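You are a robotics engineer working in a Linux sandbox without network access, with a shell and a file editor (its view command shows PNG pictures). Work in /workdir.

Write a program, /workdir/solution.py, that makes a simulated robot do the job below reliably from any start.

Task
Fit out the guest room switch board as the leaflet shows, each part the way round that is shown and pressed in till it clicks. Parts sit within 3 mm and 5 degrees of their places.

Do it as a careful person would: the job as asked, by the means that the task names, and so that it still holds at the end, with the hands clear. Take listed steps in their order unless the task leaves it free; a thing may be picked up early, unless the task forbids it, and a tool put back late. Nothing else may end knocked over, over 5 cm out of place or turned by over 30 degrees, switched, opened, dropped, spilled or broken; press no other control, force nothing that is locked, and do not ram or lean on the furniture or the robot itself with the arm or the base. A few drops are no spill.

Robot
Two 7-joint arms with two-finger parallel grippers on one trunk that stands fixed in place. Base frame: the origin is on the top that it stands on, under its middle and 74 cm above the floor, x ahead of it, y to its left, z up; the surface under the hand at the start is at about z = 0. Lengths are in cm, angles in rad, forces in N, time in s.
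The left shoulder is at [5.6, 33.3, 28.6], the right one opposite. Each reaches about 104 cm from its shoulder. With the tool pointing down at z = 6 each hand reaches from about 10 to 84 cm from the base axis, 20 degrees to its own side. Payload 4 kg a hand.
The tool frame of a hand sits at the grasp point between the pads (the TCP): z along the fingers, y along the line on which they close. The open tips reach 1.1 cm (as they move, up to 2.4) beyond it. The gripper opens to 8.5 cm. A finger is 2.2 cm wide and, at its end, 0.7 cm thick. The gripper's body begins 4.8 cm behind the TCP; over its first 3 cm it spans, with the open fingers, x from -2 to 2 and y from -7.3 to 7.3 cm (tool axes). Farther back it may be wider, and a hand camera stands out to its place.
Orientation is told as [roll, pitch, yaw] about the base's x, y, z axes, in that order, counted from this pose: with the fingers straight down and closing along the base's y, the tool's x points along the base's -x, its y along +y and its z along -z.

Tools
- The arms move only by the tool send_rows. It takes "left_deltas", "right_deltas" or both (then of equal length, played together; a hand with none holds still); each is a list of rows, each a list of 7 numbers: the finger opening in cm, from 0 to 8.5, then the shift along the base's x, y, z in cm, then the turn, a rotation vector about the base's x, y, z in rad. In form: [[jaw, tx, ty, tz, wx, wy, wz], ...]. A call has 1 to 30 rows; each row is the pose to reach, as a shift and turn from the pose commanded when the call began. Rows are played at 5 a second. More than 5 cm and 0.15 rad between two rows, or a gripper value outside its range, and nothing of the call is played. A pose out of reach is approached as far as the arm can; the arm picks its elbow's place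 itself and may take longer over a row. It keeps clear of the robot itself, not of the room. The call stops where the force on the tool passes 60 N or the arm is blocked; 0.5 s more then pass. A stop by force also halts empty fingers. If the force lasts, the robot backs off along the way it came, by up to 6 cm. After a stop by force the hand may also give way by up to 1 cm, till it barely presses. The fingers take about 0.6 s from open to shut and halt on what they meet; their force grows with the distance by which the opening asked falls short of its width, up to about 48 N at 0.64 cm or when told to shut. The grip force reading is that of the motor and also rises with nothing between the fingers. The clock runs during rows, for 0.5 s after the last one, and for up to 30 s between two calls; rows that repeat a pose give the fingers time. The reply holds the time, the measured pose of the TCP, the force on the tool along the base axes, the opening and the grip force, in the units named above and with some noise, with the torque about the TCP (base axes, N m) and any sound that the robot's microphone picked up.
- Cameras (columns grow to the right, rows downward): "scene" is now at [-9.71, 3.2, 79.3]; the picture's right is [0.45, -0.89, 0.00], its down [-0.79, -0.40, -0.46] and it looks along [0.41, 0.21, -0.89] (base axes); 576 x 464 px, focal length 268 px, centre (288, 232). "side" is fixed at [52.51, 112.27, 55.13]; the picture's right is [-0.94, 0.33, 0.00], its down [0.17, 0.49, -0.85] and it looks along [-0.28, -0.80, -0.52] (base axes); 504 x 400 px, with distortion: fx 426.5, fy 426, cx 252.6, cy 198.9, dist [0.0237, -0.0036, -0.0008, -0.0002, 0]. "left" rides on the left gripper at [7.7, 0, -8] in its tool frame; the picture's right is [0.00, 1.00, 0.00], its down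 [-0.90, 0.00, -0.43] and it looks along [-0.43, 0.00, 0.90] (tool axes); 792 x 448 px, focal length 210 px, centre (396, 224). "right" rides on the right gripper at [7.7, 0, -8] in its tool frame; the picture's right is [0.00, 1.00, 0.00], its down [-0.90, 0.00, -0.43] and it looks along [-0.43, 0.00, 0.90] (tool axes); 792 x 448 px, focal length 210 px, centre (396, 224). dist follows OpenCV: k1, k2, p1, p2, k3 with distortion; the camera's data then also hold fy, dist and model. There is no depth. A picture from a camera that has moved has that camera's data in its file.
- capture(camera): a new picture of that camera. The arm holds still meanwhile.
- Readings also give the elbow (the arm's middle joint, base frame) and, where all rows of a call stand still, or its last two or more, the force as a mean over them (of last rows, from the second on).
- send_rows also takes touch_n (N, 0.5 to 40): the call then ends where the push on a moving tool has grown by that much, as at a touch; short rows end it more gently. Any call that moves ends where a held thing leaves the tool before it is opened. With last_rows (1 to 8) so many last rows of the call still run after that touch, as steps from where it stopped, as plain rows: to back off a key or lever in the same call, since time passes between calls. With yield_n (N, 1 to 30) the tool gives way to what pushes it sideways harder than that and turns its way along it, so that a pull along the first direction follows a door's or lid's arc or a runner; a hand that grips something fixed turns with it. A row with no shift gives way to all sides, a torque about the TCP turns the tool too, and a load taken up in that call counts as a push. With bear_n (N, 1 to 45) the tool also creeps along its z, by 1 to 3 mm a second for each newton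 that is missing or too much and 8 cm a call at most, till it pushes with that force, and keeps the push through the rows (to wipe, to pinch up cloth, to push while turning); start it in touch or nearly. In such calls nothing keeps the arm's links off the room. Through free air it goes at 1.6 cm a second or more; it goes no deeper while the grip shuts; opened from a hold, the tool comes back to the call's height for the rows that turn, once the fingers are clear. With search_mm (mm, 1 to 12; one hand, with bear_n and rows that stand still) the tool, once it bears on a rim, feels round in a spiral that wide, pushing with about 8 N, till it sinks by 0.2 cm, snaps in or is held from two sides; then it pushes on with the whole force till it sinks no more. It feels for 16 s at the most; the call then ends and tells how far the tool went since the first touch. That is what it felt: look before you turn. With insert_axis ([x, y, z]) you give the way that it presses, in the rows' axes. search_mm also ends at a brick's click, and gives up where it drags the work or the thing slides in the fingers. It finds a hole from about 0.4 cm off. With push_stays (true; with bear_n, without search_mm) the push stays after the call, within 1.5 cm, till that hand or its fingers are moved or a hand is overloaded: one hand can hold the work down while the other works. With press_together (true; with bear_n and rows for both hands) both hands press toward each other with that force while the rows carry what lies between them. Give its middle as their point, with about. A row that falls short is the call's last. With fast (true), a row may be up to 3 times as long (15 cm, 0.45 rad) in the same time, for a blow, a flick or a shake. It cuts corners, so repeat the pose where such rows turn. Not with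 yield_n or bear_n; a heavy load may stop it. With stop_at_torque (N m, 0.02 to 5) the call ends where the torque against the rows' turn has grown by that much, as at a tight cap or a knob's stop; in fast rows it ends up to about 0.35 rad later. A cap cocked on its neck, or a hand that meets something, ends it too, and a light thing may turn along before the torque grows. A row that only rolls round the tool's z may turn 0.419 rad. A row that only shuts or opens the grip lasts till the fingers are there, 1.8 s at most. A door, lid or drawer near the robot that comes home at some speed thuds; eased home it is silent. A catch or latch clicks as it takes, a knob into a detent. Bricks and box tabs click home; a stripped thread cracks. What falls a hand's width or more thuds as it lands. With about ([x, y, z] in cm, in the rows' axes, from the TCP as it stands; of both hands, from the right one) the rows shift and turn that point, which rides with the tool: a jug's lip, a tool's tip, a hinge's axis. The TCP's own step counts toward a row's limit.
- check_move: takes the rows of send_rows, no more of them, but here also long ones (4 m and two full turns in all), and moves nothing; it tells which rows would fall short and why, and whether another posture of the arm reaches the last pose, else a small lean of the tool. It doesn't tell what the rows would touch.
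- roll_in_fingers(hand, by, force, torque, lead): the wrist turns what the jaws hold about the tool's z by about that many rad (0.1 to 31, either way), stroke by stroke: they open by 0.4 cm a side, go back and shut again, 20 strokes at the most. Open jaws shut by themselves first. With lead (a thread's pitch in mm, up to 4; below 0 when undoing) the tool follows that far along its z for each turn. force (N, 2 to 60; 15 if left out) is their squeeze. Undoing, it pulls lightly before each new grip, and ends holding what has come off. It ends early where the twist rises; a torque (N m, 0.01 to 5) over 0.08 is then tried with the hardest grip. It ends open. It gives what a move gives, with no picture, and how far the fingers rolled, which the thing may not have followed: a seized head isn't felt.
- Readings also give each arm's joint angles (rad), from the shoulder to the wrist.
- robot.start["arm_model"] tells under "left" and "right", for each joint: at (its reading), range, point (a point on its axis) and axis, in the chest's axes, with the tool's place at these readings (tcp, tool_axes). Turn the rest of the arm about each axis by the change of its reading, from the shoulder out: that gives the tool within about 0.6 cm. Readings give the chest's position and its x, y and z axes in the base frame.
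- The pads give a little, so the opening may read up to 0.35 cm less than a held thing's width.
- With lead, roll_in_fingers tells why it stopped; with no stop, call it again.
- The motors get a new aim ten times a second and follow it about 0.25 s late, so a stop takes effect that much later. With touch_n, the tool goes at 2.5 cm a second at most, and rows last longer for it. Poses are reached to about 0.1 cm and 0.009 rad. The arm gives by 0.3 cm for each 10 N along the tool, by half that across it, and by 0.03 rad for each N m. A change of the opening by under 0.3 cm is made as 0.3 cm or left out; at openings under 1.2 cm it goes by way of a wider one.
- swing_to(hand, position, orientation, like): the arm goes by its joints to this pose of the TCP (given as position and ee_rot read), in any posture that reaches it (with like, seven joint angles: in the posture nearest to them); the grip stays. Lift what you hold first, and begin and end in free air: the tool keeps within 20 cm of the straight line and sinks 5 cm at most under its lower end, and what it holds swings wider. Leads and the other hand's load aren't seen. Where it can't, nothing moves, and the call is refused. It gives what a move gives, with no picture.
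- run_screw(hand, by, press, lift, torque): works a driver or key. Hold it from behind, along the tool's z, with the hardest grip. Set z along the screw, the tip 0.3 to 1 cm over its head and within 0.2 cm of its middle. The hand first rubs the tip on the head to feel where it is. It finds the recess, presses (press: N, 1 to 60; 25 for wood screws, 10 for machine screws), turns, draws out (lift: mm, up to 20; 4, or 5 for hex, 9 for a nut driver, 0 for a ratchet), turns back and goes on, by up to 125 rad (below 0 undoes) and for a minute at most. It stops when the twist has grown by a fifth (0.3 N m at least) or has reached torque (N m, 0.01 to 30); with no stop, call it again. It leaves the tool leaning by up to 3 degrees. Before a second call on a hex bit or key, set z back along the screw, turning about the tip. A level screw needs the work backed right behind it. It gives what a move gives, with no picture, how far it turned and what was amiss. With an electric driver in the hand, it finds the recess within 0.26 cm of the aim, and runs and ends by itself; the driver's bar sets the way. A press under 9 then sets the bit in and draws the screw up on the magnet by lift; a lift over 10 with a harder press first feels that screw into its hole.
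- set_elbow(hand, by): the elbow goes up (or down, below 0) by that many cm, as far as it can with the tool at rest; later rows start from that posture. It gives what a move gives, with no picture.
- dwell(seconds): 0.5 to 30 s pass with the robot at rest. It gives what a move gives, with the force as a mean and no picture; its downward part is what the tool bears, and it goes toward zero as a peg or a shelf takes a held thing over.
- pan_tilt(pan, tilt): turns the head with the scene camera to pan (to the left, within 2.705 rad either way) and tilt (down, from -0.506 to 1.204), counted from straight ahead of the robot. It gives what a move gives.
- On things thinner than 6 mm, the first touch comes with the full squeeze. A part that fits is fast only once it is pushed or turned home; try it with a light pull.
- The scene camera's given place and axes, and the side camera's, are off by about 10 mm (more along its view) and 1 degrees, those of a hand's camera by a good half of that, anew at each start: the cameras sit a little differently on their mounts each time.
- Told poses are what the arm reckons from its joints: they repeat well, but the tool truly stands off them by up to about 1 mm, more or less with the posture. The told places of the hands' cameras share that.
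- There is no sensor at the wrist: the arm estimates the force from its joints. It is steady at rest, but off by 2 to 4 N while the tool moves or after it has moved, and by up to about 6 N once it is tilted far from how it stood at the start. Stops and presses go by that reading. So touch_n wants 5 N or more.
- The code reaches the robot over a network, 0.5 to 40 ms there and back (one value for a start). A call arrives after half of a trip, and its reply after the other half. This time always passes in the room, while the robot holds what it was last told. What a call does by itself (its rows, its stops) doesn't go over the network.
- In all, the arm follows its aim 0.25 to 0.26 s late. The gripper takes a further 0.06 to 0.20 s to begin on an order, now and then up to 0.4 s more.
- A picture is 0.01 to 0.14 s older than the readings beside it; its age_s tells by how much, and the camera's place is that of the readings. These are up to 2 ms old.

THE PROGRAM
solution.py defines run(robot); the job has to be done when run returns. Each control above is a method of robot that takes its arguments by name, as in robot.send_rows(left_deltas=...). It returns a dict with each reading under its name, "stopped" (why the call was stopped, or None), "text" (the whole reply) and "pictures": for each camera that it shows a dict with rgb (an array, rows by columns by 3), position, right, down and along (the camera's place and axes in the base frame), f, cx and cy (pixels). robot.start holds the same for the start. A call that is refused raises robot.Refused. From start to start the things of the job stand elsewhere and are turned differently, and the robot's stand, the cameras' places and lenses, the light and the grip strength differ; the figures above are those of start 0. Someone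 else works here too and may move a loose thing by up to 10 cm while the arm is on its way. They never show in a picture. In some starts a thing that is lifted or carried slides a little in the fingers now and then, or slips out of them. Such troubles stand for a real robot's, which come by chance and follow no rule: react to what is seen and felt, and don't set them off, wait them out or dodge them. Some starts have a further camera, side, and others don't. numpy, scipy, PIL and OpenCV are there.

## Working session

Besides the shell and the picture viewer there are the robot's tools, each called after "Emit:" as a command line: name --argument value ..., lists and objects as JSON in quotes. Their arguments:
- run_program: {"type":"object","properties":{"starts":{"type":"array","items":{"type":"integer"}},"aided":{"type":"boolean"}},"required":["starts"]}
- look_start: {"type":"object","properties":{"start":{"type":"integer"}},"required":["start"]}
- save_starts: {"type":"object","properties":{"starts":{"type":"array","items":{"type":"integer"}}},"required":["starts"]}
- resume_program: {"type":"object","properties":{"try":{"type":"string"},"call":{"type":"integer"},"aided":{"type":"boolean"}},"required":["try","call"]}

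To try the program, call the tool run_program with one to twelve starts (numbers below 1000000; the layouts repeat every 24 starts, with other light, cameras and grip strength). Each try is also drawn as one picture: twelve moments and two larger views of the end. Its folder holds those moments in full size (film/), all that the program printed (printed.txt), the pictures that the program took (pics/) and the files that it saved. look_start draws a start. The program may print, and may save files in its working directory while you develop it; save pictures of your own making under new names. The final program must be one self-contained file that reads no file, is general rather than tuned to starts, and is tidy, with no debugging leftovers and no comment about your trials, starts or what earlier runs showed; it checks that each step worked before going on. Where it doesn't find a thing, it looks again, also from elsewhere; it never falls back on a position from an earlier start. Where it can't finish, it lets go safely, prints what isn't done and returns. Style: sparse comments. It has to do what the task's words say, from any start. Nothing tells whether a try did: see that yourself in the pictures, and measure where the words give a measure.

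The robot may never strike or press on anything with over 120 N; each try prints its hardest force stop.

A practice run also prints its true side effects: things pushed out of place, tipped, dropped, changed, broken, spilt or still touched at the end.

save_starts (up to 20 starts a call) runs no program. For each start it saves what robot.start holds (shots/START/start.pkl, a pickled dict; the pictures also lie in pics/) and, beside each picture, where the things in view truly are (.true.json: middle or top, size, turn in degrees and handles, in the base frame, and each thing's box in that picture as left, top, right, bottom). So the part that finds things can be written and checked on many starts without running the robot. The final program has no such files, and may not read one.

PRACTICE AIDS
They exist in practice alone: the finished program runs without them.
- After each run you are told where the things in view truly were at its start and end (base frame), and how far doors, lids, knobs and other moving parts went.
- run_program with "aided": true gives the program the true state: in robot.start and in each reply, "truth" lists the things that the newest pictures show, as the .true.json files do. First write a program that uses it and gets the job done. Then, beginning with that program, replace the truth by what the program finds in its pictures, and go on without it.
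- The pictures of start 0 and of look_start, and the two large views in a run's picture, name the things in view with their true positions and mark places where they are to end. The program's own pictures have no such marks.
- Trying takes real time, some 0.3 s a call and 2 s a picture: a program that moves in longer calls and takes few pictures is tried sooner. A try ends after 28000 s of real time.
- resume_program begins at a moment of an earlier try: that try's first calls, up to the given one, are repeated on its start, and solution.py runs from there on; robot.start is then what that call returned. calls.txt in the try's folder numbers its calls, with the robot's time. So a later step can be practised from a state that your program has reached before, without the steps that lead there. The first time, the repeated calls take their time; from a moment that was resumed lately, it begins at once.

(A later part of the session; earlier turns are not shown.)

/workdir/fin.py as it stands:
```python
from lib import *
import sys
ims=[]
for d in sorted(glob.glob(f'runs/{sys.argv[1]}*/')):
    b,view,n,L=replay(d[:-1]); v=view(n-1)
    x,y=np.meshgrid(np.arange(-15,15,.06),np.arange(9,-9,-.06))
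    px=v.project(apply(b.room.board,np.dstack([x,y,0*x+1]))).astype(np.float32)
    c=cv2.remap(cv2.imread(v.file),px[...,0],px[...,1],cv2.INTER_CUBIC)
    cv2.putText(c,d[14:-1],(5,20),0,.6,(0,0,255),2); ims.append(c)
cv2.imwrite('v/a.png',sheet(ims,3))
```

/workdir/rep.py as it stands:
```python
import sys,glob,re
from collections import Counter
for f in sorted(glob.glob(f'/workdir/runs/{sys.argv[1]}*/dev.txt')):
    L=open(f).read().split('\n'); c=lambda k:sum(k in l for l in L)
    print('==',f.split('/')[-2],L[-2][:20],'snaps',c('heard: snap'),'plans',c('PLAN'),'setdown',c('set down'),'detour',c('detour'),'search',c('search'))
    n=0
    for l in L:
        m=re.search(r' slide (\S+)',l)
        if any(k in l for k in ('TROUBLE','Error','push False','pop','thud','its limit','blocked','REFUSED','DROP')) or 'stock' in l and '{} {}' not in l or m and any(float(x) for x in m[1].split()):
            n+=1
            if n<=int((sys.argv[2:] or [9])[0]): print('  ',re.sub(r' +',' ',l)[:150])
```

Emit:
run_program --starts '[43,44,45,47,48,49,50,51]'

```text
start 43: the program ran to its end; ended at 839 s after 655 calls; force stops 0; side effects: none; picture: runs/022_start43/film.png
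truly, at the start (base frame, cm): neon indicator middle [31.6, 54.0, 1.2], turned -177.0 degrees; rocker switch middle [32.8, 62.2, 1.4], turned 104.0 degrees; rocker switch middle [16.1, 27.4, 1.4], turned 113.0 degrees; rocker switch middle [15.3, 36.7, 1.4], turned 52.0 degrees; rocker switch middle [24.0, 57.8, 1.4], turned 82.0 degrees; rocker switch middle [7.9, 73.2, 1.4], turned -105.0 degrees; rocker switch middle [20.3, 67.4, 1.4], turned 25.0 degrees; rocker switch middle [47.5, 79.1, 1.4], turned 8.0 degrees; rocker switch middle [39.4, 72.8, 1.4], turned -32.0 degrees; grey fuse holder middle [48.0, 51.4, 1.4], turned 87.0 degrees; fan regulator middle [10.1, 21.2, 1.8], turned -174.0 degrees; blue chime switch middle [17.1, 75.0, 1.4], turned -141.0 degrees; three-pin outlet middle [43.7, 45.4, 1.4], turned 151.0 degrees; black aerial outlet middle [41.0, 55.9, 1.4], turned 39.0 degrees; three-pin outlet middle [44.9, 16.3, 1.4], turned -138.0 degrees; brown fan knob middle [45.2, 33.6, 0.7], turned 163.0 degrees
truly, at the end (base frame, cm): neon indicator middle [33.7, 41.8, 3.7], turned 90.0 degrees; rocker switch middle [33.7, 29.5, 3.4], turned -90.0 degrees; rocker switch middle [33.7, 36.9, 3.4], turned -90.0 degrees; rocker switch middle [33.7, 39.3, 3.4], turned -90.0 degrees; rocker switch middle [33.6, 24.6, 3.4], turned -90.0 degrees; rocker switch middle [33.6, 22.2, 3.4], turned -90.0 degrees; rocker switch middle [33.6, 32.0, 3.4], turned -90.0 degrees; rocker switch middle [33.7, 34.4, 3.4], turned -90.0 degrees; rocker switch middle [33.6, 27.1, 3.4], turned -90.0 degrees; grey fuse holder middle [26.5, 41.8, 3.4], turned -90.0 degrees; fan regulator middle [26.4, 38.1, 3.8], turned -90.0 degrees; blue chime switch middle [26.5, 34.4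, 3.4], turned -90.0 degrees; three-pin outlet middle [26.4, 23.4, 3.4], turned -90.0 degrees; black aerial outlet middle [26.4, 27.1, 3.4], turned -90.0 degrees; three-pin outlet middle [26.4, 30.8, 3.4], turned -90.0 degrees; brown fan knob middle [26.4, 38.1, 5.5], turned 164.0 degrees

start 44: the program ran to its end; ended at 903 s after 683 calls; force stops 0; side effects: none; picture: runs/022_start44/film.png
truly, at the start (base frame, cm): neon indicator middle [40.5, 77.5, 1.2], turned -118.0 degrees; rocker switch middle [19.9, 64.0, 1.4], turned -26.0 degrees; rocker switch middle [16.5, 43.7, 1.4], turned 112.0 degrees; rocker switch middle [17.9, 28.5, 1.4], turned -100.0 degrees; rocker switch middle [32.8, 50.3, 1.4], turned 83.0 degrees; rocker switch middle [42.7, 63.5, 1.4], turned 38.0 degrees; rocker switch middle [30.7, 81.4, 1.4], turned 7.0 degrees; rocker switch middle [49.6, 64.2, 1.4], turned 14.0 degrees; rocker switch middle [2.0, 55.0, 1.4], turned -8.0 degrees; grey fuse holder middle [42.5, 56.7, 1.4], turned -71.0 degrees; fan regulator middle [42.7, 33.5, 1.8], turned 56.0 degrees; blue chime switch middle [32.9, 72.2, 1.4], turned 151.0 degrees; three-pin outlet middle [25.3, 52.0, 1.4], turned 161.0 degrees; black aerial outlet middle [33.3, 62.2, 1.4], turned -63.0 degrees; three-pin outlet middle [19.5, 7.0, 1.4], turned 12.0 degrees; brown fan knob middle [16.3, 37.3, 0.7], turned -176.0 degrees
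truly, at the end (base frame, cm): neon indicator middle [33.6, 41.8, 3.7], turned -90.0 degrees; rocker switch middle [33.6, 27.1, 3.4], turned -90.0 degrees; rocker switch middle [33.6, 36.9, 3.4], turned -90.0 degrees; rocker switch middle [33.6, 39.4, 3.4], turned -90.0 degrees; rocker switch middle [33.6, 22.2, 3.4], turned -90.0 degrees; rocker switch middle [33.6, 24.6, 3.4], turned -90.0 degrees; rocker switch middle [33.6, 29.5, 3.4], turned -90.0 degrees; rocker switch middle [33.6, 34.4, 3.4], turned -90.0 degrees; rocker switch middle [33.6, 32.0, 3.4], turned -90.0 degrees; grey fuse holder middle [26.4, 41.8, 3.4], turned -90.0 degrees; fan regulator middle [26.4, 38.1, 3.8], turned -90.0 degrees; blue chime switch middle [26.4, 34.5, 3.4], turned -90.0 degrees; three-pin outlet middle [26.4, 23.4, 3.4], turned -90.0 degrees; black aerial outlet middle [26.4, 27.1, 3.4], turned -90.0 degrees; three-pin outlet middle [26.4, 30.8, 3.4], turned -90.0 degrees; brown fan knob middle [26.4, 38.1, 5.5], turned 155.0 degrees

start 45: the program ran to its end; ended at 898 s after 682 calls; force stops 0; side effects: none; picture: runs/022_start45/film.png
truly, at the start (base frame, cm): neon indicator middle [45.2, 41.5, 1.2], turned 40.0 degrees; rocker switch middle [44.2, 74.4, 1.4], turned -145.0 degrees; rocker switch middle [32.9, 74.4, 1.4], turned 90.0 degrees; rocker switch middle [35.1, 52.7, 1.4], turned -142.0 degrees; rocker switch middle [23.8, 51.4, 1.4], turned 154.0 degrees; rocker switch middle [19.9, 28.0, 1.4], turned 95.0 degrees; rocker switch middle [55.0, 71.7, 1.4], turned -175.0 degrees; rocker switch middle [12.1, 63.7, 1.4], turned 57.0 degrees; rocker switch middle [43.0, 62.5, 1.4], turned 70.0 degrees; grey fuse holder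 middle [25.6, 65.3, 1.4], turned 106.0 degrees; fan regulator middle [45.3, 5.0, 1.8], turned 9.0 degrees; blue chime switch middle [28.2, 59.3, 1.4], turned 132.0 degrees; three-pin outlet middle [42.5, 33.7, 1.4], turned 88.0 degrees; black aerial outlet middle [36.3, 61.6, 1.4], turned -109.0 degrees; three-pin outlet middle [17.6, 14.6, 1.4], turned 54.0 degrees; brown fan knob middle [42.9, 19.2, 0.7], turned -49.0 degrees
truly, at the end (base frame, cm): neon indicator middle [33.7, 41.8, 3.7], turned 90.0 degrees; rocker switch middle [33.6, 36.9, 3.4], turned -90.0 degrees; rocker switch middle [33.6, 27.1, 3.4], turned -90.0 degrees; rocker switch middle [33.6, 22.2, 3.4], turned -90.0 degrees; rocker switch middle [33.6, 34.4, 3.4], turned -90.0 degrees; rocker switch middle [33.7, 39.3, 3.4], turned -90.0 degrees; rocker switch middle [33.7, 32.0, 3.4], turned -90.0 degrees; rocker switch middle [33.6, 29.5, 3.4], turned -90.0 degrees; rocker switch middle [33.6, 24.6, 3.4], turned -90.0 degrees; grey fuse holder middle [26.4, 41.8, 3.4], turned 90.0 degrees; fan regulator middle [26.4, 38.1, 3.8], turned -90.0 degrees; blue chime switch middle [26.4, 34.4, 3.4], turned -90.0 degrees; three-pin outlet middle [26.4, 23.4, 3.4], turned -90.0 degrees; black aerial outlet middle [26.4, 27.1, 3.4], turned 90.0 degrees; three-pin outlet middle [26.4, 30.8, 3.4], turned -90.0 degrees; brown fan knob middle [26.4, 38.1, 5.5], turned -49.0 degrees
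rocker: the fingers did not close on it

start 47: the program ran to its end; ended at 1030 s after 750 calls; force stops 0; side effects: none; picture: runs/022_start47/film.png
truly, at the start (base frame, cm): neon indicator middle [20.7, 63.2, 1.2], turned 47.0 degrees; rocker switch middle [52.3, 58.0, 1.4], turned 165.0 degrees; rocker switch middle [40.7, 44.0, 1.4], turned 140.0 degrees; rocker switch middle [20.1, 43.2, 1.4], turned -62.0 degrees; rocker switch middle [19.4, 35.2, 1.4], turned 32.0 degrees; rocker switch middle [43.9, 28.5, 1.4], turned -108.0 degrees; rocker switch middle [46.3, 60.0, 1.4], turned 116.0 degrees; rocker switch middle [36.5, 63.2, 1.4], turned 0.0 degrees; rocker switch middle [33.3, 54.9, 1.4], turned 72.0 degrees; grey fuse holder middle [12.1, 62.6, 1.4], turned -173.0 degrees; fan regulator middle [10.9, 17.8, 1.8], turned 17.0 degrees; blue chime switch middle [13.4, 27.9, 1.4], turned 105.0 degrees; three-pin outlet middle [26.5, 49.3, 1.4], turned -5.0 degrees; black aerial outlet middle [26.7, 40.9, 1.4], turned -169.0 degrees; three-pin outlet middle [43.5, 17.1, 1.4], turned 61.0 degrees; brown fan knob middle [30.5, 3.0, 0.7], turned -18.0 degrees
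truly, at the end (base frame, cm): neon indicator middle [33.7, 31.8, 3.7], turned 90.0 degrees; rocker switch middle [33.7, 26.9, 3.4], turned -90.0 degrees; rocker switch middle [33.6, 14.6, 3.4], turned -90.0 degrees; rocker switch middle [33.6, 24.4, 3.4], turned -90.0 degrees; rocker switch middle [33.6, 29.3, 3.4], turned -90.0 degrees; rocker switch middle [33.6, 12.2, 3.4], turned -90.0 degrees; rocker switch middle [33.6, 17.1, 3.4], turned -90.0 degrees; rocker switch middle [33.6, 19.5, 3.4], turned -89.0 degrees; rocker switch middle [33.6, 22.0, 3.4], turned -90.0 degrees; grey fuse holder middle [26.5, 31.8, 3.4], turned -90.0 degrees; fan regulator middle [26.4, 28.1, 3.8], turned -90.0 degrees; blue chime switch middle [26.4, 24.4, 3.4], turned -90.0 degrees; three-pin outlet middle [26.4, 13.4, 3.4], turned -90.0 degrees; black aerial outlet middle [26.4, 17.1, 3.4], turned 90.0 degrees; three-pin outlet middle [26.4, 20.8, 3.4], turned -90.0 degrees; brown fan knob middle [26.4, 28.1, 5.5], turned 12.0 degrees
rocker: the fingers did not close on it

start 48: the program ran to its end; ended at 873 s after 676 calls; force stops 0; side effects: none; picture: runs/022_start48/film.png
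truly, at the start (base frame, cm): neon indicator middle [53.8, 54.8, 1.2], turned 61.0 degrees; rocker switch middle [24.0, 60.7, 1.4], turned -168.0 degrees; rocker switch middle [15.0, 39.7, 1.4], turned 124.0 degrees; rocker switch middle [30.1, 60.8, 1.4], turned -7.0 degrees; rocker switch middle [14.4, 26.9, 1.4], turned -19.0 degrees; rocker switch middle [33.6, 49.5, 1.4], turned -22.0 degrees; rocker switch middle [34.0, 55.5, 1.4], turned 94.0 degrees; rocker switch middle [50.1, 66.8, 1.4], turned 111.0 degrees; rocker switch middle [21.7, 43.4, 1.4], turned 152.0 degrees; grey fuse holder middle [44.2, 20.0, 1.4], turned 101.0 degrees; fan regulator middle [11.8, 16.8, 1.8], turned -156.0 degrees; blue chime switch middle [14.8, 48.9, 1.4], turned -150.0 degrees; three-pin outlet middle [40.5, 48.0, 1.4], turned 16.0 degrees; black aerial outlet middle [24.0, 74.8, 1.4], turned -124.0 degrees; three-pin outlet middle [41.0, 39.7, 1.4], turned 18.0 degrees; brown fan knob middle [19.2, 3.5, 0.7], turned 99.0 degrees
truly, at the end (base frame, cm): neon indicator middle [33.6, 31.8, 3.7], turned 90.0 degrees; rocker switch middle [33.6, 12.2, 3.4], turned -90.0 degrees; rocker switch middle [33.6, 29.3, 3.4], turned -90.0 degrees; rocker switch middle [33.6, 19.5, 3.4], turned -90.0 degrees; rocker switch middle [33.6, 24.4, 3.4], turned -90.0 degrees; rocker switch middle [33.6, 17.1, 3.4], turned -90.0 degrees; rocker switch middle [33.6, 14.6, 3.4], turned -90.0 degrees; rocker switch middle [33.6, 22.0, 3.4], turned -90.0 degrees; rocker switch middle [33.6, 26.9, 3.4], turned -90.0 degrees; grey fuse holder middle [26.4, 31.8, 3.4], turned -90.0 degrees; fan regulator middle [26.4, 28.1, 3.8], turned -90.0 degrees; blue chime switch middle [26.4, 24.4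, 3.4], turned -90.0 degrees; three-pin outlet middle [26.4, 13.4, 3.4], turned -90.0 degrees; black aerial outlet middle [26.4, 17.1, 3.4], turned 90.0 degrees; three-pin outlet middle [26.4, 20.8, 3.4], turned -90.0 degrees; brown fan knob middle [26.4, 28.1, 5.5], turned 41.0 degrees

start 49: the program ran to its end; ended at 756 s after 608 calls; force stops 0; side effects: none; picture: runs/022_start49/film.png
truly, at the start (base frame, cm): neon indicator middle [15.3, 69.8, 1.2], turned 19.0 degrees; rocker switch middle [33.2, 56.6, 1.4], turned 108.0 degrees; rocker switch middle [27.5, 65.1, 1.4], turned -83.0 degrees; rocker switch middle [23.9, 49.2, 1.4], turned -70.0 degrees; rocker switch middle [35.7, 50.8, 1.4], turned 138.0 degrees; rocker switch middle [7.5, 47.2, 1.4], turned -105.0 degrees; rocker switch middle [40.6, 59.2, 1.4], turned -84.0 degrees; rocker switch middle [44.2, 63.9, 1.4], turned -90.0 degrees; rocker switch middle [42.1, 50.4, 1.4], turned -34.0 degrees; grey fuse holder middle [34.7, 65.5, 1.4], turned 171.0 degrees; fan regulator middle [43.3, 33.8, 1.8], turned 90.0 degrees; blue chime switch middle [20.4, 62.8, 1.4], turned -178.0 degrees; three-pin outlet middle [47.4, 41.3, 1.4], turned -176.0 degrees; black aerial outlet middle [15.9, 39.4, 1.4], turned -94.0 degrees; three-pin outlet middle [16.7, 30.4, 1.4], turned -39.0 degrees; brown fan knob middle [43.3, 24.3, 0.7], turned -7.0 degrees
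truly, at the end (base frame, cm): neon indicator middle [33.6, 41.8, 3.7], turned 90.0 degrees; rocker switch middle [33.7, 34.4, 3.4], turned -90.0 degrees; rocker switch middle [33.6, 29.5, 3.4], turned -90.0 degrees; rocker switch middle [33.6, 36.9, 3.4], turned -90.0 degrees; rocker switch middle [33.7, 27.1, 3.4], turned -90.0 degrees; rocker switch middle [33.6, 39.3, 3.4], turned -90.0 degrees; rocker switch middle [33.6, 24.6, 3.4], turned -90.0 degrees; rocker switch middle [33.6, 22.2, 3.4], turned -90.0 degrees; rocker switch middle [33.7, 32.0, 3.4], turned -90.0 degrees; grey fuse holder middle [26.4, 41.8, 3.4], turned 90.0 degrees; fan regulator middle [26.4, 38.1, 3.8], turned -90.0 degrees; blue chime switch middle [26.5, 34.4, 3.4], turned -90.0 degrees; three-pin outlet middle [26.4, 23.4, 3.4], turned -90.0 degrees; black aerial outlet middle [26.4, 27.1, 3.4], turned 90.0 degrees; three-pin outlet middle [26.4, 30.8, 3.4], turned -90.0 degrees; brown fan knob middle [26.4, 38.1, 5.5], turned -7.0 degrees

start 50: the program ran to its end; ended at 836 s after 669 calls; force stops 0; side effects: none; picture: runs/022_start50/film.png
truly, at the start (base frame, cm): neon indicator middle [49.8, 60.6, 1.2], turned 149.0 degrees; rocker switch middle [34.2, 61.8, 1.4], turned 112.0 degrees; rocker switch middle [36.8, 55.9, 1.4], turned 180.0 degrees; rocker switch middle [14.8, 41.3, 1.4], turned -3.0 degrees; rocker switch middle [50.3, 50.7, 1.4], turned 16.0 degrees; rocker switch middle [14.4, 24.5, 1.4], turned 13.0 degrees; rocker switch middle [46.8, 70.0, 1.4], turned -4.0 degrees; rocker switch middle [36.3, 46.0, 1.4], turned -175.0 degrees; rocker switch middle [12.5, 67.0, 1.4], turned 113.0 degrees; grey fuse holder middle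 [16.4, 33.4, 1.4], turned -33.0 degrees; fan regulator middle [45.2, 26.7, 1.8], turned -77.0 degrees; blue chime switch middle [23.6, 51.1, 1.4], turned 33.0 degrees; three-pin outlet middle [31.1, 55.4, 1.4], turned -79.0 degrees; black aerial outlet middle [31.9, 69.7, 1.4], turned -132.0 degrees; three-pin outlet middle [46.4, 14.5, 1.4], turned -62.0 degrees; brown fan knob middle [15.2, 4.1, 0.7], turned -106.0 degrees
truly, at the end (base frame, cm): neon indicator middle [33.7, 31.8, 3.7], turned 90.0 degrees; rocker switch middle [33.6, 14.6, 3.4], turned -90.0 degrees; rocker switch middle [33.6, 19.5, 3.4], turned -90.0 degrees; rocker switch middle [33.6, 29.3, 3.4], turned -90.0 degrees; rocker switch middle [33.6, 24.4, 3.4], turned -90.0 degrees; rocker switch middle [33.6, 26.9, 3.4], turned -90.0 degrees; rocker switch middle [33.6, 17.1, 3.4], turned -90.0 degrees; rocker switch middle [33.6, 12.2, 3.4], turned -90.0 degrees; rocker switch middle [33.6, 22.0, 3.4], turned -90.0 degrees; grey fuse holder middle [26.4, 31.8, 3.4], turned -90.0 degrees; fan regulator middle [26.4, 28.1, 3.8], turned -90.0 degrees; blue chime switch middle [26.4, 24.4, 3.4], turned -90.0 degrees; three-pin outlet middle [26.4, 13.4, 3.4], turned -90.0 degrees; black aerial outlet middle [26.4, 17.1, 3.4], turned 90.0 degrees; three-pin outlet middle [26.4, 20.8, 3.4], turned -90.0 degrees; brown fan knob middle [26.4, 28.1, 5.5], turned -104.0 degrees

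start 51: the program ran to its end; ended at 1066 s after 817 calls; force stops 0; side effects: none; picture: runs/022_start51/film.png
truly, at the start (base frame, cm): neon indicator middle [28.5, 64.8, 1.2], turned 34.0 degrees; rocker switch middle [36.4, 55.8, 1.4], turned 108.0 degrees; rocker switch middle [47.2, 42.8, 1.4], turned 176.0 degrees; rocker switch middle [16.1, 29.6, 1.4], turned -114.0 degrees; rocker switch middle [24.5, 50.4, 1.4], turned -35.0 degrees; rocker switch middle [5.8, 67.4, 1.4], turned -145.0 degrees; rocker switch middle [14.9, 73.8, 1.4], turned 16.0 degrees; rocker switch middle [29.4, 76.7, 1.4], turned 66.0 degrees; rocker switch middle [48.4, 76.3, 1.4], turned 153.0 degrees; grey fuse holder middle [17.1, 43.9, 1.4], turned 131.0 degrees; fan regulator middle [19.6, 36.3, 1.8], turned 9.0 degrees; blue chime switch middle [9.2, 55.8, 1.4], turned -57.0 degrees; three-pin outlet middle [46.4, 25.5, 1.4], turned 109.0 degrees; black aerial outlet middle [51.1, 56.7, 1.4], turned -75.0 degrees; three-pin outlet middle [37.6, 47.9, 1.4], turned -142.0 degrees; brown fan knob middle [15.9, 19.1, 0.7], turned -166.0 degrees
truly, at the end (base frame, cm): neon indicator middle [33.7, 36.8, 3.7], turned 90.0 degrees; rocker switch middle [33.6, 17.2, 3.4], turned -90.0 degrees; rocker switch middle [33.6, 22.1, 3.4], turned -90.0 degrees; rocker switch middle [33.7, 34.3, 3.4], turned -90.0 degrees; rocker switch middle [33.7, 31.9, 3.4], turned -90.0 degrees; rocker switch middle [33.6, 27.0, 3.4], turned -90.0 degrees; rocker switch middle [33.6, 19.6, 3.4], turned -90.0 degrees; rocker switch middle [33.6, 24.5, 3.4], turned -90.0 degrees; rocker switch middle [33.6, 29.4, 3.4], turned -90.0 degrees; grey fuse holder middle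 [26.5, 36.8, 3.4], turned 90.0 degrees; fan regulator middle [26.4, 33.1, 3.8], turned -90.0 degrees; blue chime switch middle [26.4, 29.4, 3.4], turned -90.0 degrees; three-pin outlet middle [26.4, 25.8, 3.4], turned -90.0 degrees; black aerial outlet middle [26.4, 22.1, 3.4], turned -90.0 degrees; three-pin outlet middle [26.4, 18.4, 3.4], turned -90.0 degrees; brown fan knob middle [26.4, 33.1, 5.5], turned -167.0 degrees
regulator: it did not click home
```

```bash
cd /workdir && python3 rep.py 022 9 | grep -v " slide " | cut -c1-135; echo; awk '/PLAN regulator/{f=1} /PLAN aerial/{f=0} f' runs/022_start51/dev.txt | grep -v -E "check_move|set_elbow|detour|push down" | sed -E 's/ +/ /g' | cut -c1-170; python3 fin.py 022
```

```text
== 022_start43 [655 p106 839s] real snaps 19 plans 23 setdown 4 detour 2 search 0
   [611 p103 784s] push False 1.52/0 0.98/1 0.57/1 0.18/2 0.05/4 0.03/10 -0.08/10 -0.09/10 -0.10/15 side [0.04 0.03] [ 0.1 -1.8]
== 022_start44 [683 p109 903s] real snaps 19 plans 24 setdown 4 detour 5 search 1
   [67 p21 75s] stock {'neon': 1} {'rocker': 1}
   [642 p106 841s] push False 1.53/0 1.05/0 0.95/9 0.73/9 0.60/11 0.30/6 0.12/11 0.04/18 side [0.08 0.02] [-0.1 0. ]
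== 022_start45 [682 p114 898s] real snaps 19 plans 26 setdown 4 detour 5 search 2
   [173 p38 242s] TROUBLE rocker the fingers did not close on it
   [641 p111 844s] push False 1.55/0 1.01/1 0.55/2 0.13/0 0.01/6 -0.06/8 -0.07/13 side [ 0.05 -0.01] [-1. 0.4]
== 022_start47 [750 p116 1030s] rea snaps 19 plans 28 setdown 5 detour 11 search 2
   [275 p53 396s] TROUBLE rocker the fingers did not close on it
   [665 p110 916s] push False 1.34/0 0.90/1 0.39/1 0.15/4 0.15/9 0.14/14 0.14/19 0.13/23 0.13/27 0.12/33 0.09/34 -0.06/35 -0.19/35 side
   [705 p113 965s] push False 1.53/0 1.09/1 0.63/1 0.23/1 0.10/9 0.10/16 side [-0. -0.] [-4.1 0.1]
== 022_start48 [676 p108 873s] real snaps 19 plans 24 setdown 5 detour 11 search 0
   [633 p105 817s] push False 1.55/0 0.98/0 0.63/-0 0.13/0 0.03/5 -0.01/11 -0.05/12 side [ 0.03 -0.01] [1.9 0.9]
== 022_start49 [608 p104 756s] real snaps 19 plans 22 setdown 3 detour 0 search 0
   [69 p21 79s] stock {'outlet': 1} {'regulator': 1}
   [563 p101 690s] push False 1.47/0 1.05/-0 0.62/1 0.18/2 0.10/10 0.03/11 0.02/16 side [ 0.05 -0.02] [-4.8 1.2]
== 022_start50 [669 p108 836s] real snaps 19 plans 23 setdown 3 detour 6 search 1
   [74 p21 87s] stock {'neon': 1} {'rocker': 1}
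   [540 p93 678s] push False 1.41/0 0.93/0 0.85/4 0.82/9 0.73/11 0.73/13 side [0.03 0.03] [-1.6 -2.7]
   [625 p105 775s] push False 1.56/0 1.08/0 0.61/3 0.20/2 0.07/7 -0.01/13 side [ 0.03 -0.05] [ 1.3 -2.9]
== 022_start51 [817 p125 1066s] rea snaps 19 plans 26 setdown 6 detour 12 search 1
   [445 p78 589s] push False 2.29/0 1.88/-0 1.75/10 1.65/14 side [0.03 0.16] [2.1 5.1]
   [452 p79 593s] push False 2.27/0 1.99/4 1.82/11 1.79/16 side [-0.03 0.21] [0.8 4.9]
   [458 p80 597s] push False 2.34/0 1.85/-0 1.79/14 side [0.03 0.07] [2.1 2.6]
   [465 p81 602s] push False 2.32/0 1.91/1 1.76/10 1.64/15 side [0.09 0.15] [4.6 5.6]

[428 p75 561s] PLAN regulator left direct cost 1.674 at [19.66 36.26 1.88] tilt [28. 28.] jaw 5.86
[434 p76 575s] hover [-0.09 0.02 0. 0. 0. -0. ] q 0.82 
[437 p77 580s] grasped op 0.03 off [0.03 0. 0.06] ag 0.167
[441 p78 586s] slide 0.25 0.48
[445 p78 589s] push False 2.29/0 1.88/-0 1.75/10 1.65/14 side [0.03 0.16] [2.1 5.1]
[448 p79 590s] slide -0.1 0.451
[452 p79 593s] push False 2.27/0 1.99/4 1.82/11 1.79/16 side [-0.03 0.21] [0.8 4.9]
[455 p80 595s] slide 0.0 0.464
[458 p80 597s] push False 2.34/0 1.85/-0 1.79/14 side [0.03 0.07] [2.1 2.6]
[461 p81 599s] slide 0.0 0.364
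[465 p81 602s] push False 2.32/0 1.91/1 1.76/10 1.64/15 side [0.09 0.15] [4.6 5.6]
[468 p82 603s] slide -0.125 0.357
[472 p82 606s] push False 2.25/0 1.84/0 1.73/10 1.63/13 side [-0.08 0.21] [-3.1 5.9]
[475 p83 608s] slide -0.125 0.296
[479 p83 610s] push False 2.31/0 1.89/-0 1.59/7 1.59/14 side [0.01 0.05] [-0.4 0.7]
[482 p84 612s] slide 0.525 0.318
[489 p84 617s] push False 2.32/0 1.81/0 1.35/0 1.18/7 1.07/20 1.06/33 1.05/42 side [0.02 0.21] [3.9 8.2]
[494 p85 621s] seated -0.226 0.15 [-1.82]
[505 p85 638s] push False 1.80/0 1.35/0 1.03/3 1.00/7 1.00/10 0.99/13 side [0.01 0.07] [-1.1 0.1]
[507 p85 640s] TROUBLE regulator it did not click home
[508 p85 642s] search regulator [26.42 33.07 3.88]
[522 p88 665s] tumbled? [26.45 32.74 4.96] [0.45 0.01 0.89] gain 26.656 q 0.722
[522 p88 665s] tumbled? [26.45 32.74 4.96] [0.45 0.01 0.89] gain 26.7 q 0.724
[522 p88 665s] tumbled? [26.45 32.74 4.96] [0.45 0.01 0.89] gain 26.689 q 0.723
[522 p88 665s] new regulator [26.45 32.74 4.96] [0.45 0.01 0.89] 0.724
[522 p88 665s] PLAN regulator right [15. 10.] cost 3.606 at [26.45 32.74 4.96] tilt [ 1. 27.] jaw 5.86
[526 p89 686s] hover [-0.03 0.01 0. 0. 0. -0.01] q 0.788 
[529 p90 690s] grasped op 0.03 off [-0. -0. 0.06] ag 0.678
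[542 p90 708s] set down [0.04 0.03 0.03]
[544 p90 711s] PLAN regulator right direct cost 0.474 at [15. 10. 1.88] tilt [7. 7.] jaw 5.86
[547 p91 713s] hover [-0.01 0.01 0. 0. 0. -0. ] q 0.767 
[550 p92 717s] grasped op 0.03 off [ 0.03 -0. 0.02] ag 0.609
[554 p93 722s] slide 0.0 0.753
[566 p93 731s] < send_rows heard: snap
[566 p93 731s] push True 2.23/0 1.81/1 1.36/0 0.93/1 0.49/1 0.14/2 0.13/7 0.13/10 0.12/14 0.11/20 0.11/24 0.00/25 side [0.01 0.02] [-2.4 -5.1]
[571 p94 734s] seated -0.032 0.64 [1.16]
```

View /workdir/v/a.png

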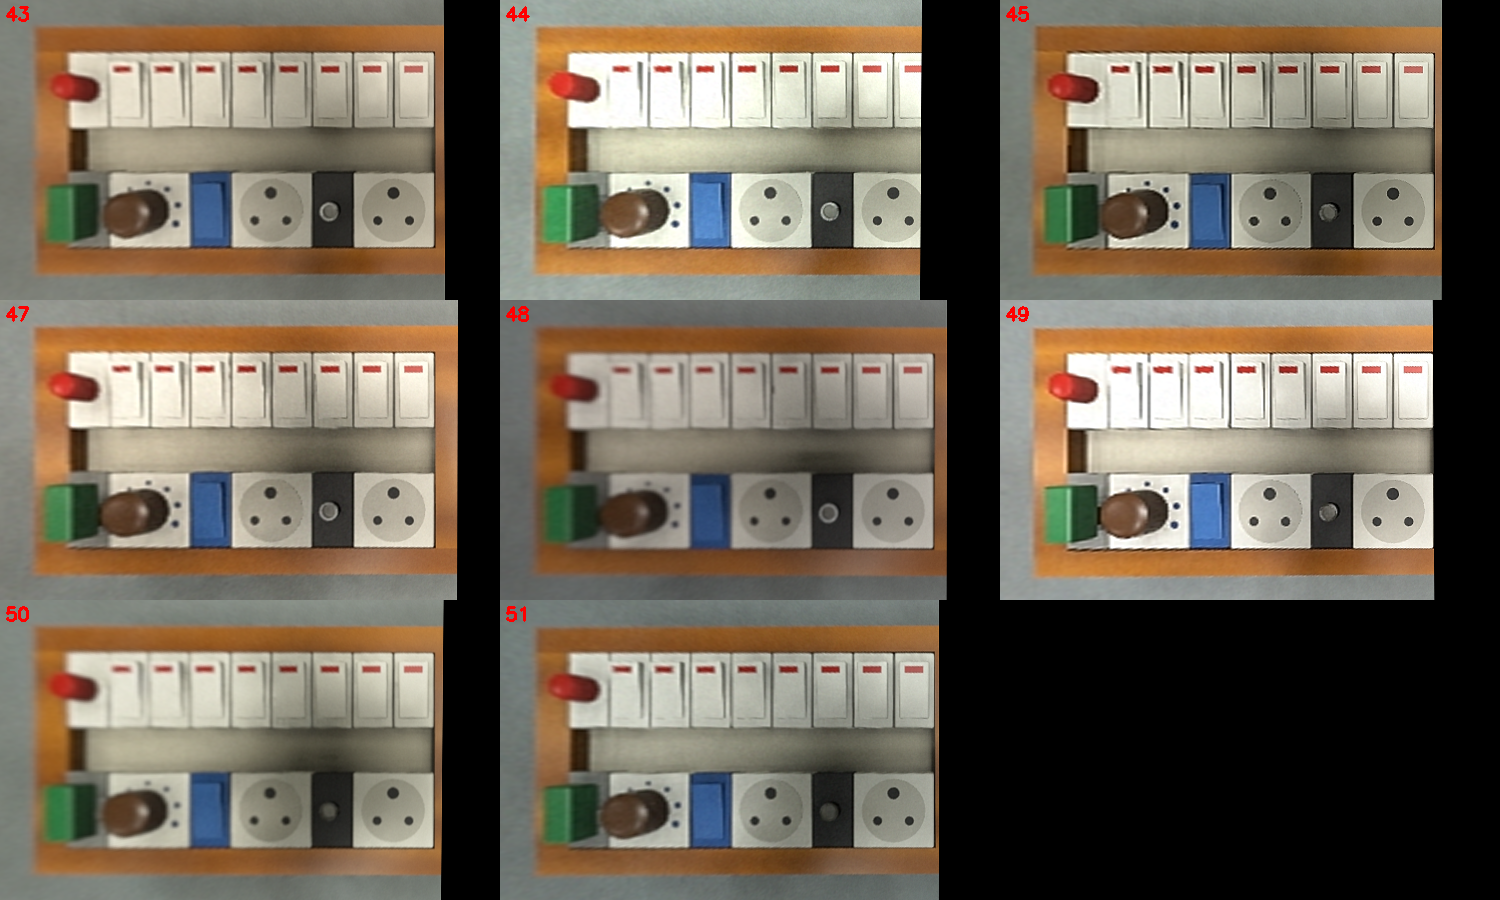

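```bash
cd /workdir && ls src && wc -l src/*.py && cat mk.sh && grep -n '#DEV' src/*.py | wc -l && diff -r src /tmp/src_022 && echo same
```

```text
a_geom.py
b_kit.py
c_view.py
d_arm.py
e_sight.py
f_room.py
g_plan.py
h_job.py
i_fit.py
  144 src/a_geom.py
   62 src/b_kit.py
  195 src/c_view.py
  295 src/d_arm.py
  489 src/e_sight.py
  108 src/f_room.py
  221 src/g_plan.py
  165 src/h_job.py
  341 src/i_fit.py
 2020 total
#!/bin/bash
cd /workdir; cat src/*.py "$@" dev_wrap.py > solution.py; python3 -m py_compile solution.py
18
same
```

```bash
cd /workdir; grep -n '#DEV' src/*.py | cut -c1-170
```

```text
src/d_arm.py:182:        LOG('  slide', depth, match)  #DEV
src/d_arm.py:218:        LOG('  detour')  #DEV
src/d_arm.py:241:            LOG('  tight')  #DEV
src/e_sight.py:486:        for p in found: p and LOG('  tumbled?', p.middle, p.T[2, :3], 'gain', p.gain, 'q', p.quality)  #DEV
src/i_fit.py:37:        LOG('stock', dict(self.wanted - self.room.stock()), dict(self.room.stock() - self.wanted))  #DEV
src/i_fit.py:58:                LOG('TROUBLE', kind, trouble)  #DEV
src/i_fit.py:69:        LOG('PLAN', part.kind, arm.side, 'direct' if plan.direct else plan.goal[:2, 3], 'cost', plan.cost, 'at', part.middle, 'tilt', np.degrees(np.arccos
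src/i_fit.py:97:        for p in before: p in self.room.loose or LOG('  gone', p.kind, p.middle)  #DEV
src/i_fit.py:98:        for p in self.room.loose: p in before or len(views) > 5 and not before or LOG('  new', p.kind, p.middle, p.T[2, :3], p.quality)  #DEV
src/i_fit.py:112:            LOG('search', kind, where)  #DEV
src/i_fit.py:171:        LOG('  hover', difference(seen.T, expected), 'q', seen.quality, seen.kind if seen.kind != part.kind else '')  #DEV
src/i_fit.py:191:            LOG('  opening', arm.opening, plan.width)  #DEV
src/i_fit.py:200:        LOG('  grasped', 'op', arm.opening - plan.width, 'off', difference(arm.held, inv(plan.hold))[:3], 'ag', agreement)  #DEV
src/i_fit.py:208:        LOG('  set down', difference(arm.tool, tool)[:3])  #DEV
src/i_fit.py:241:            _S.setdefault('tr', []).append(f'{height:.2f}/{force:.0f}')  #DEV
src/i_fit.py:250:        LOG('  push', self.rig.clicks > clicks if end else 'down', *_S.pop('tr'), 'side', astray[:2], loads[arm][:2])  #DEV
src/i_fit.py:293:        LOG('  seated', T[2, 3] - part.T[2, 3], agreement, gain[0] / max(seen, .1))  #DEV
src/i_fit.py:338:    fitter.look_round(fitter.room.board[:3, 3])  #DEV
```

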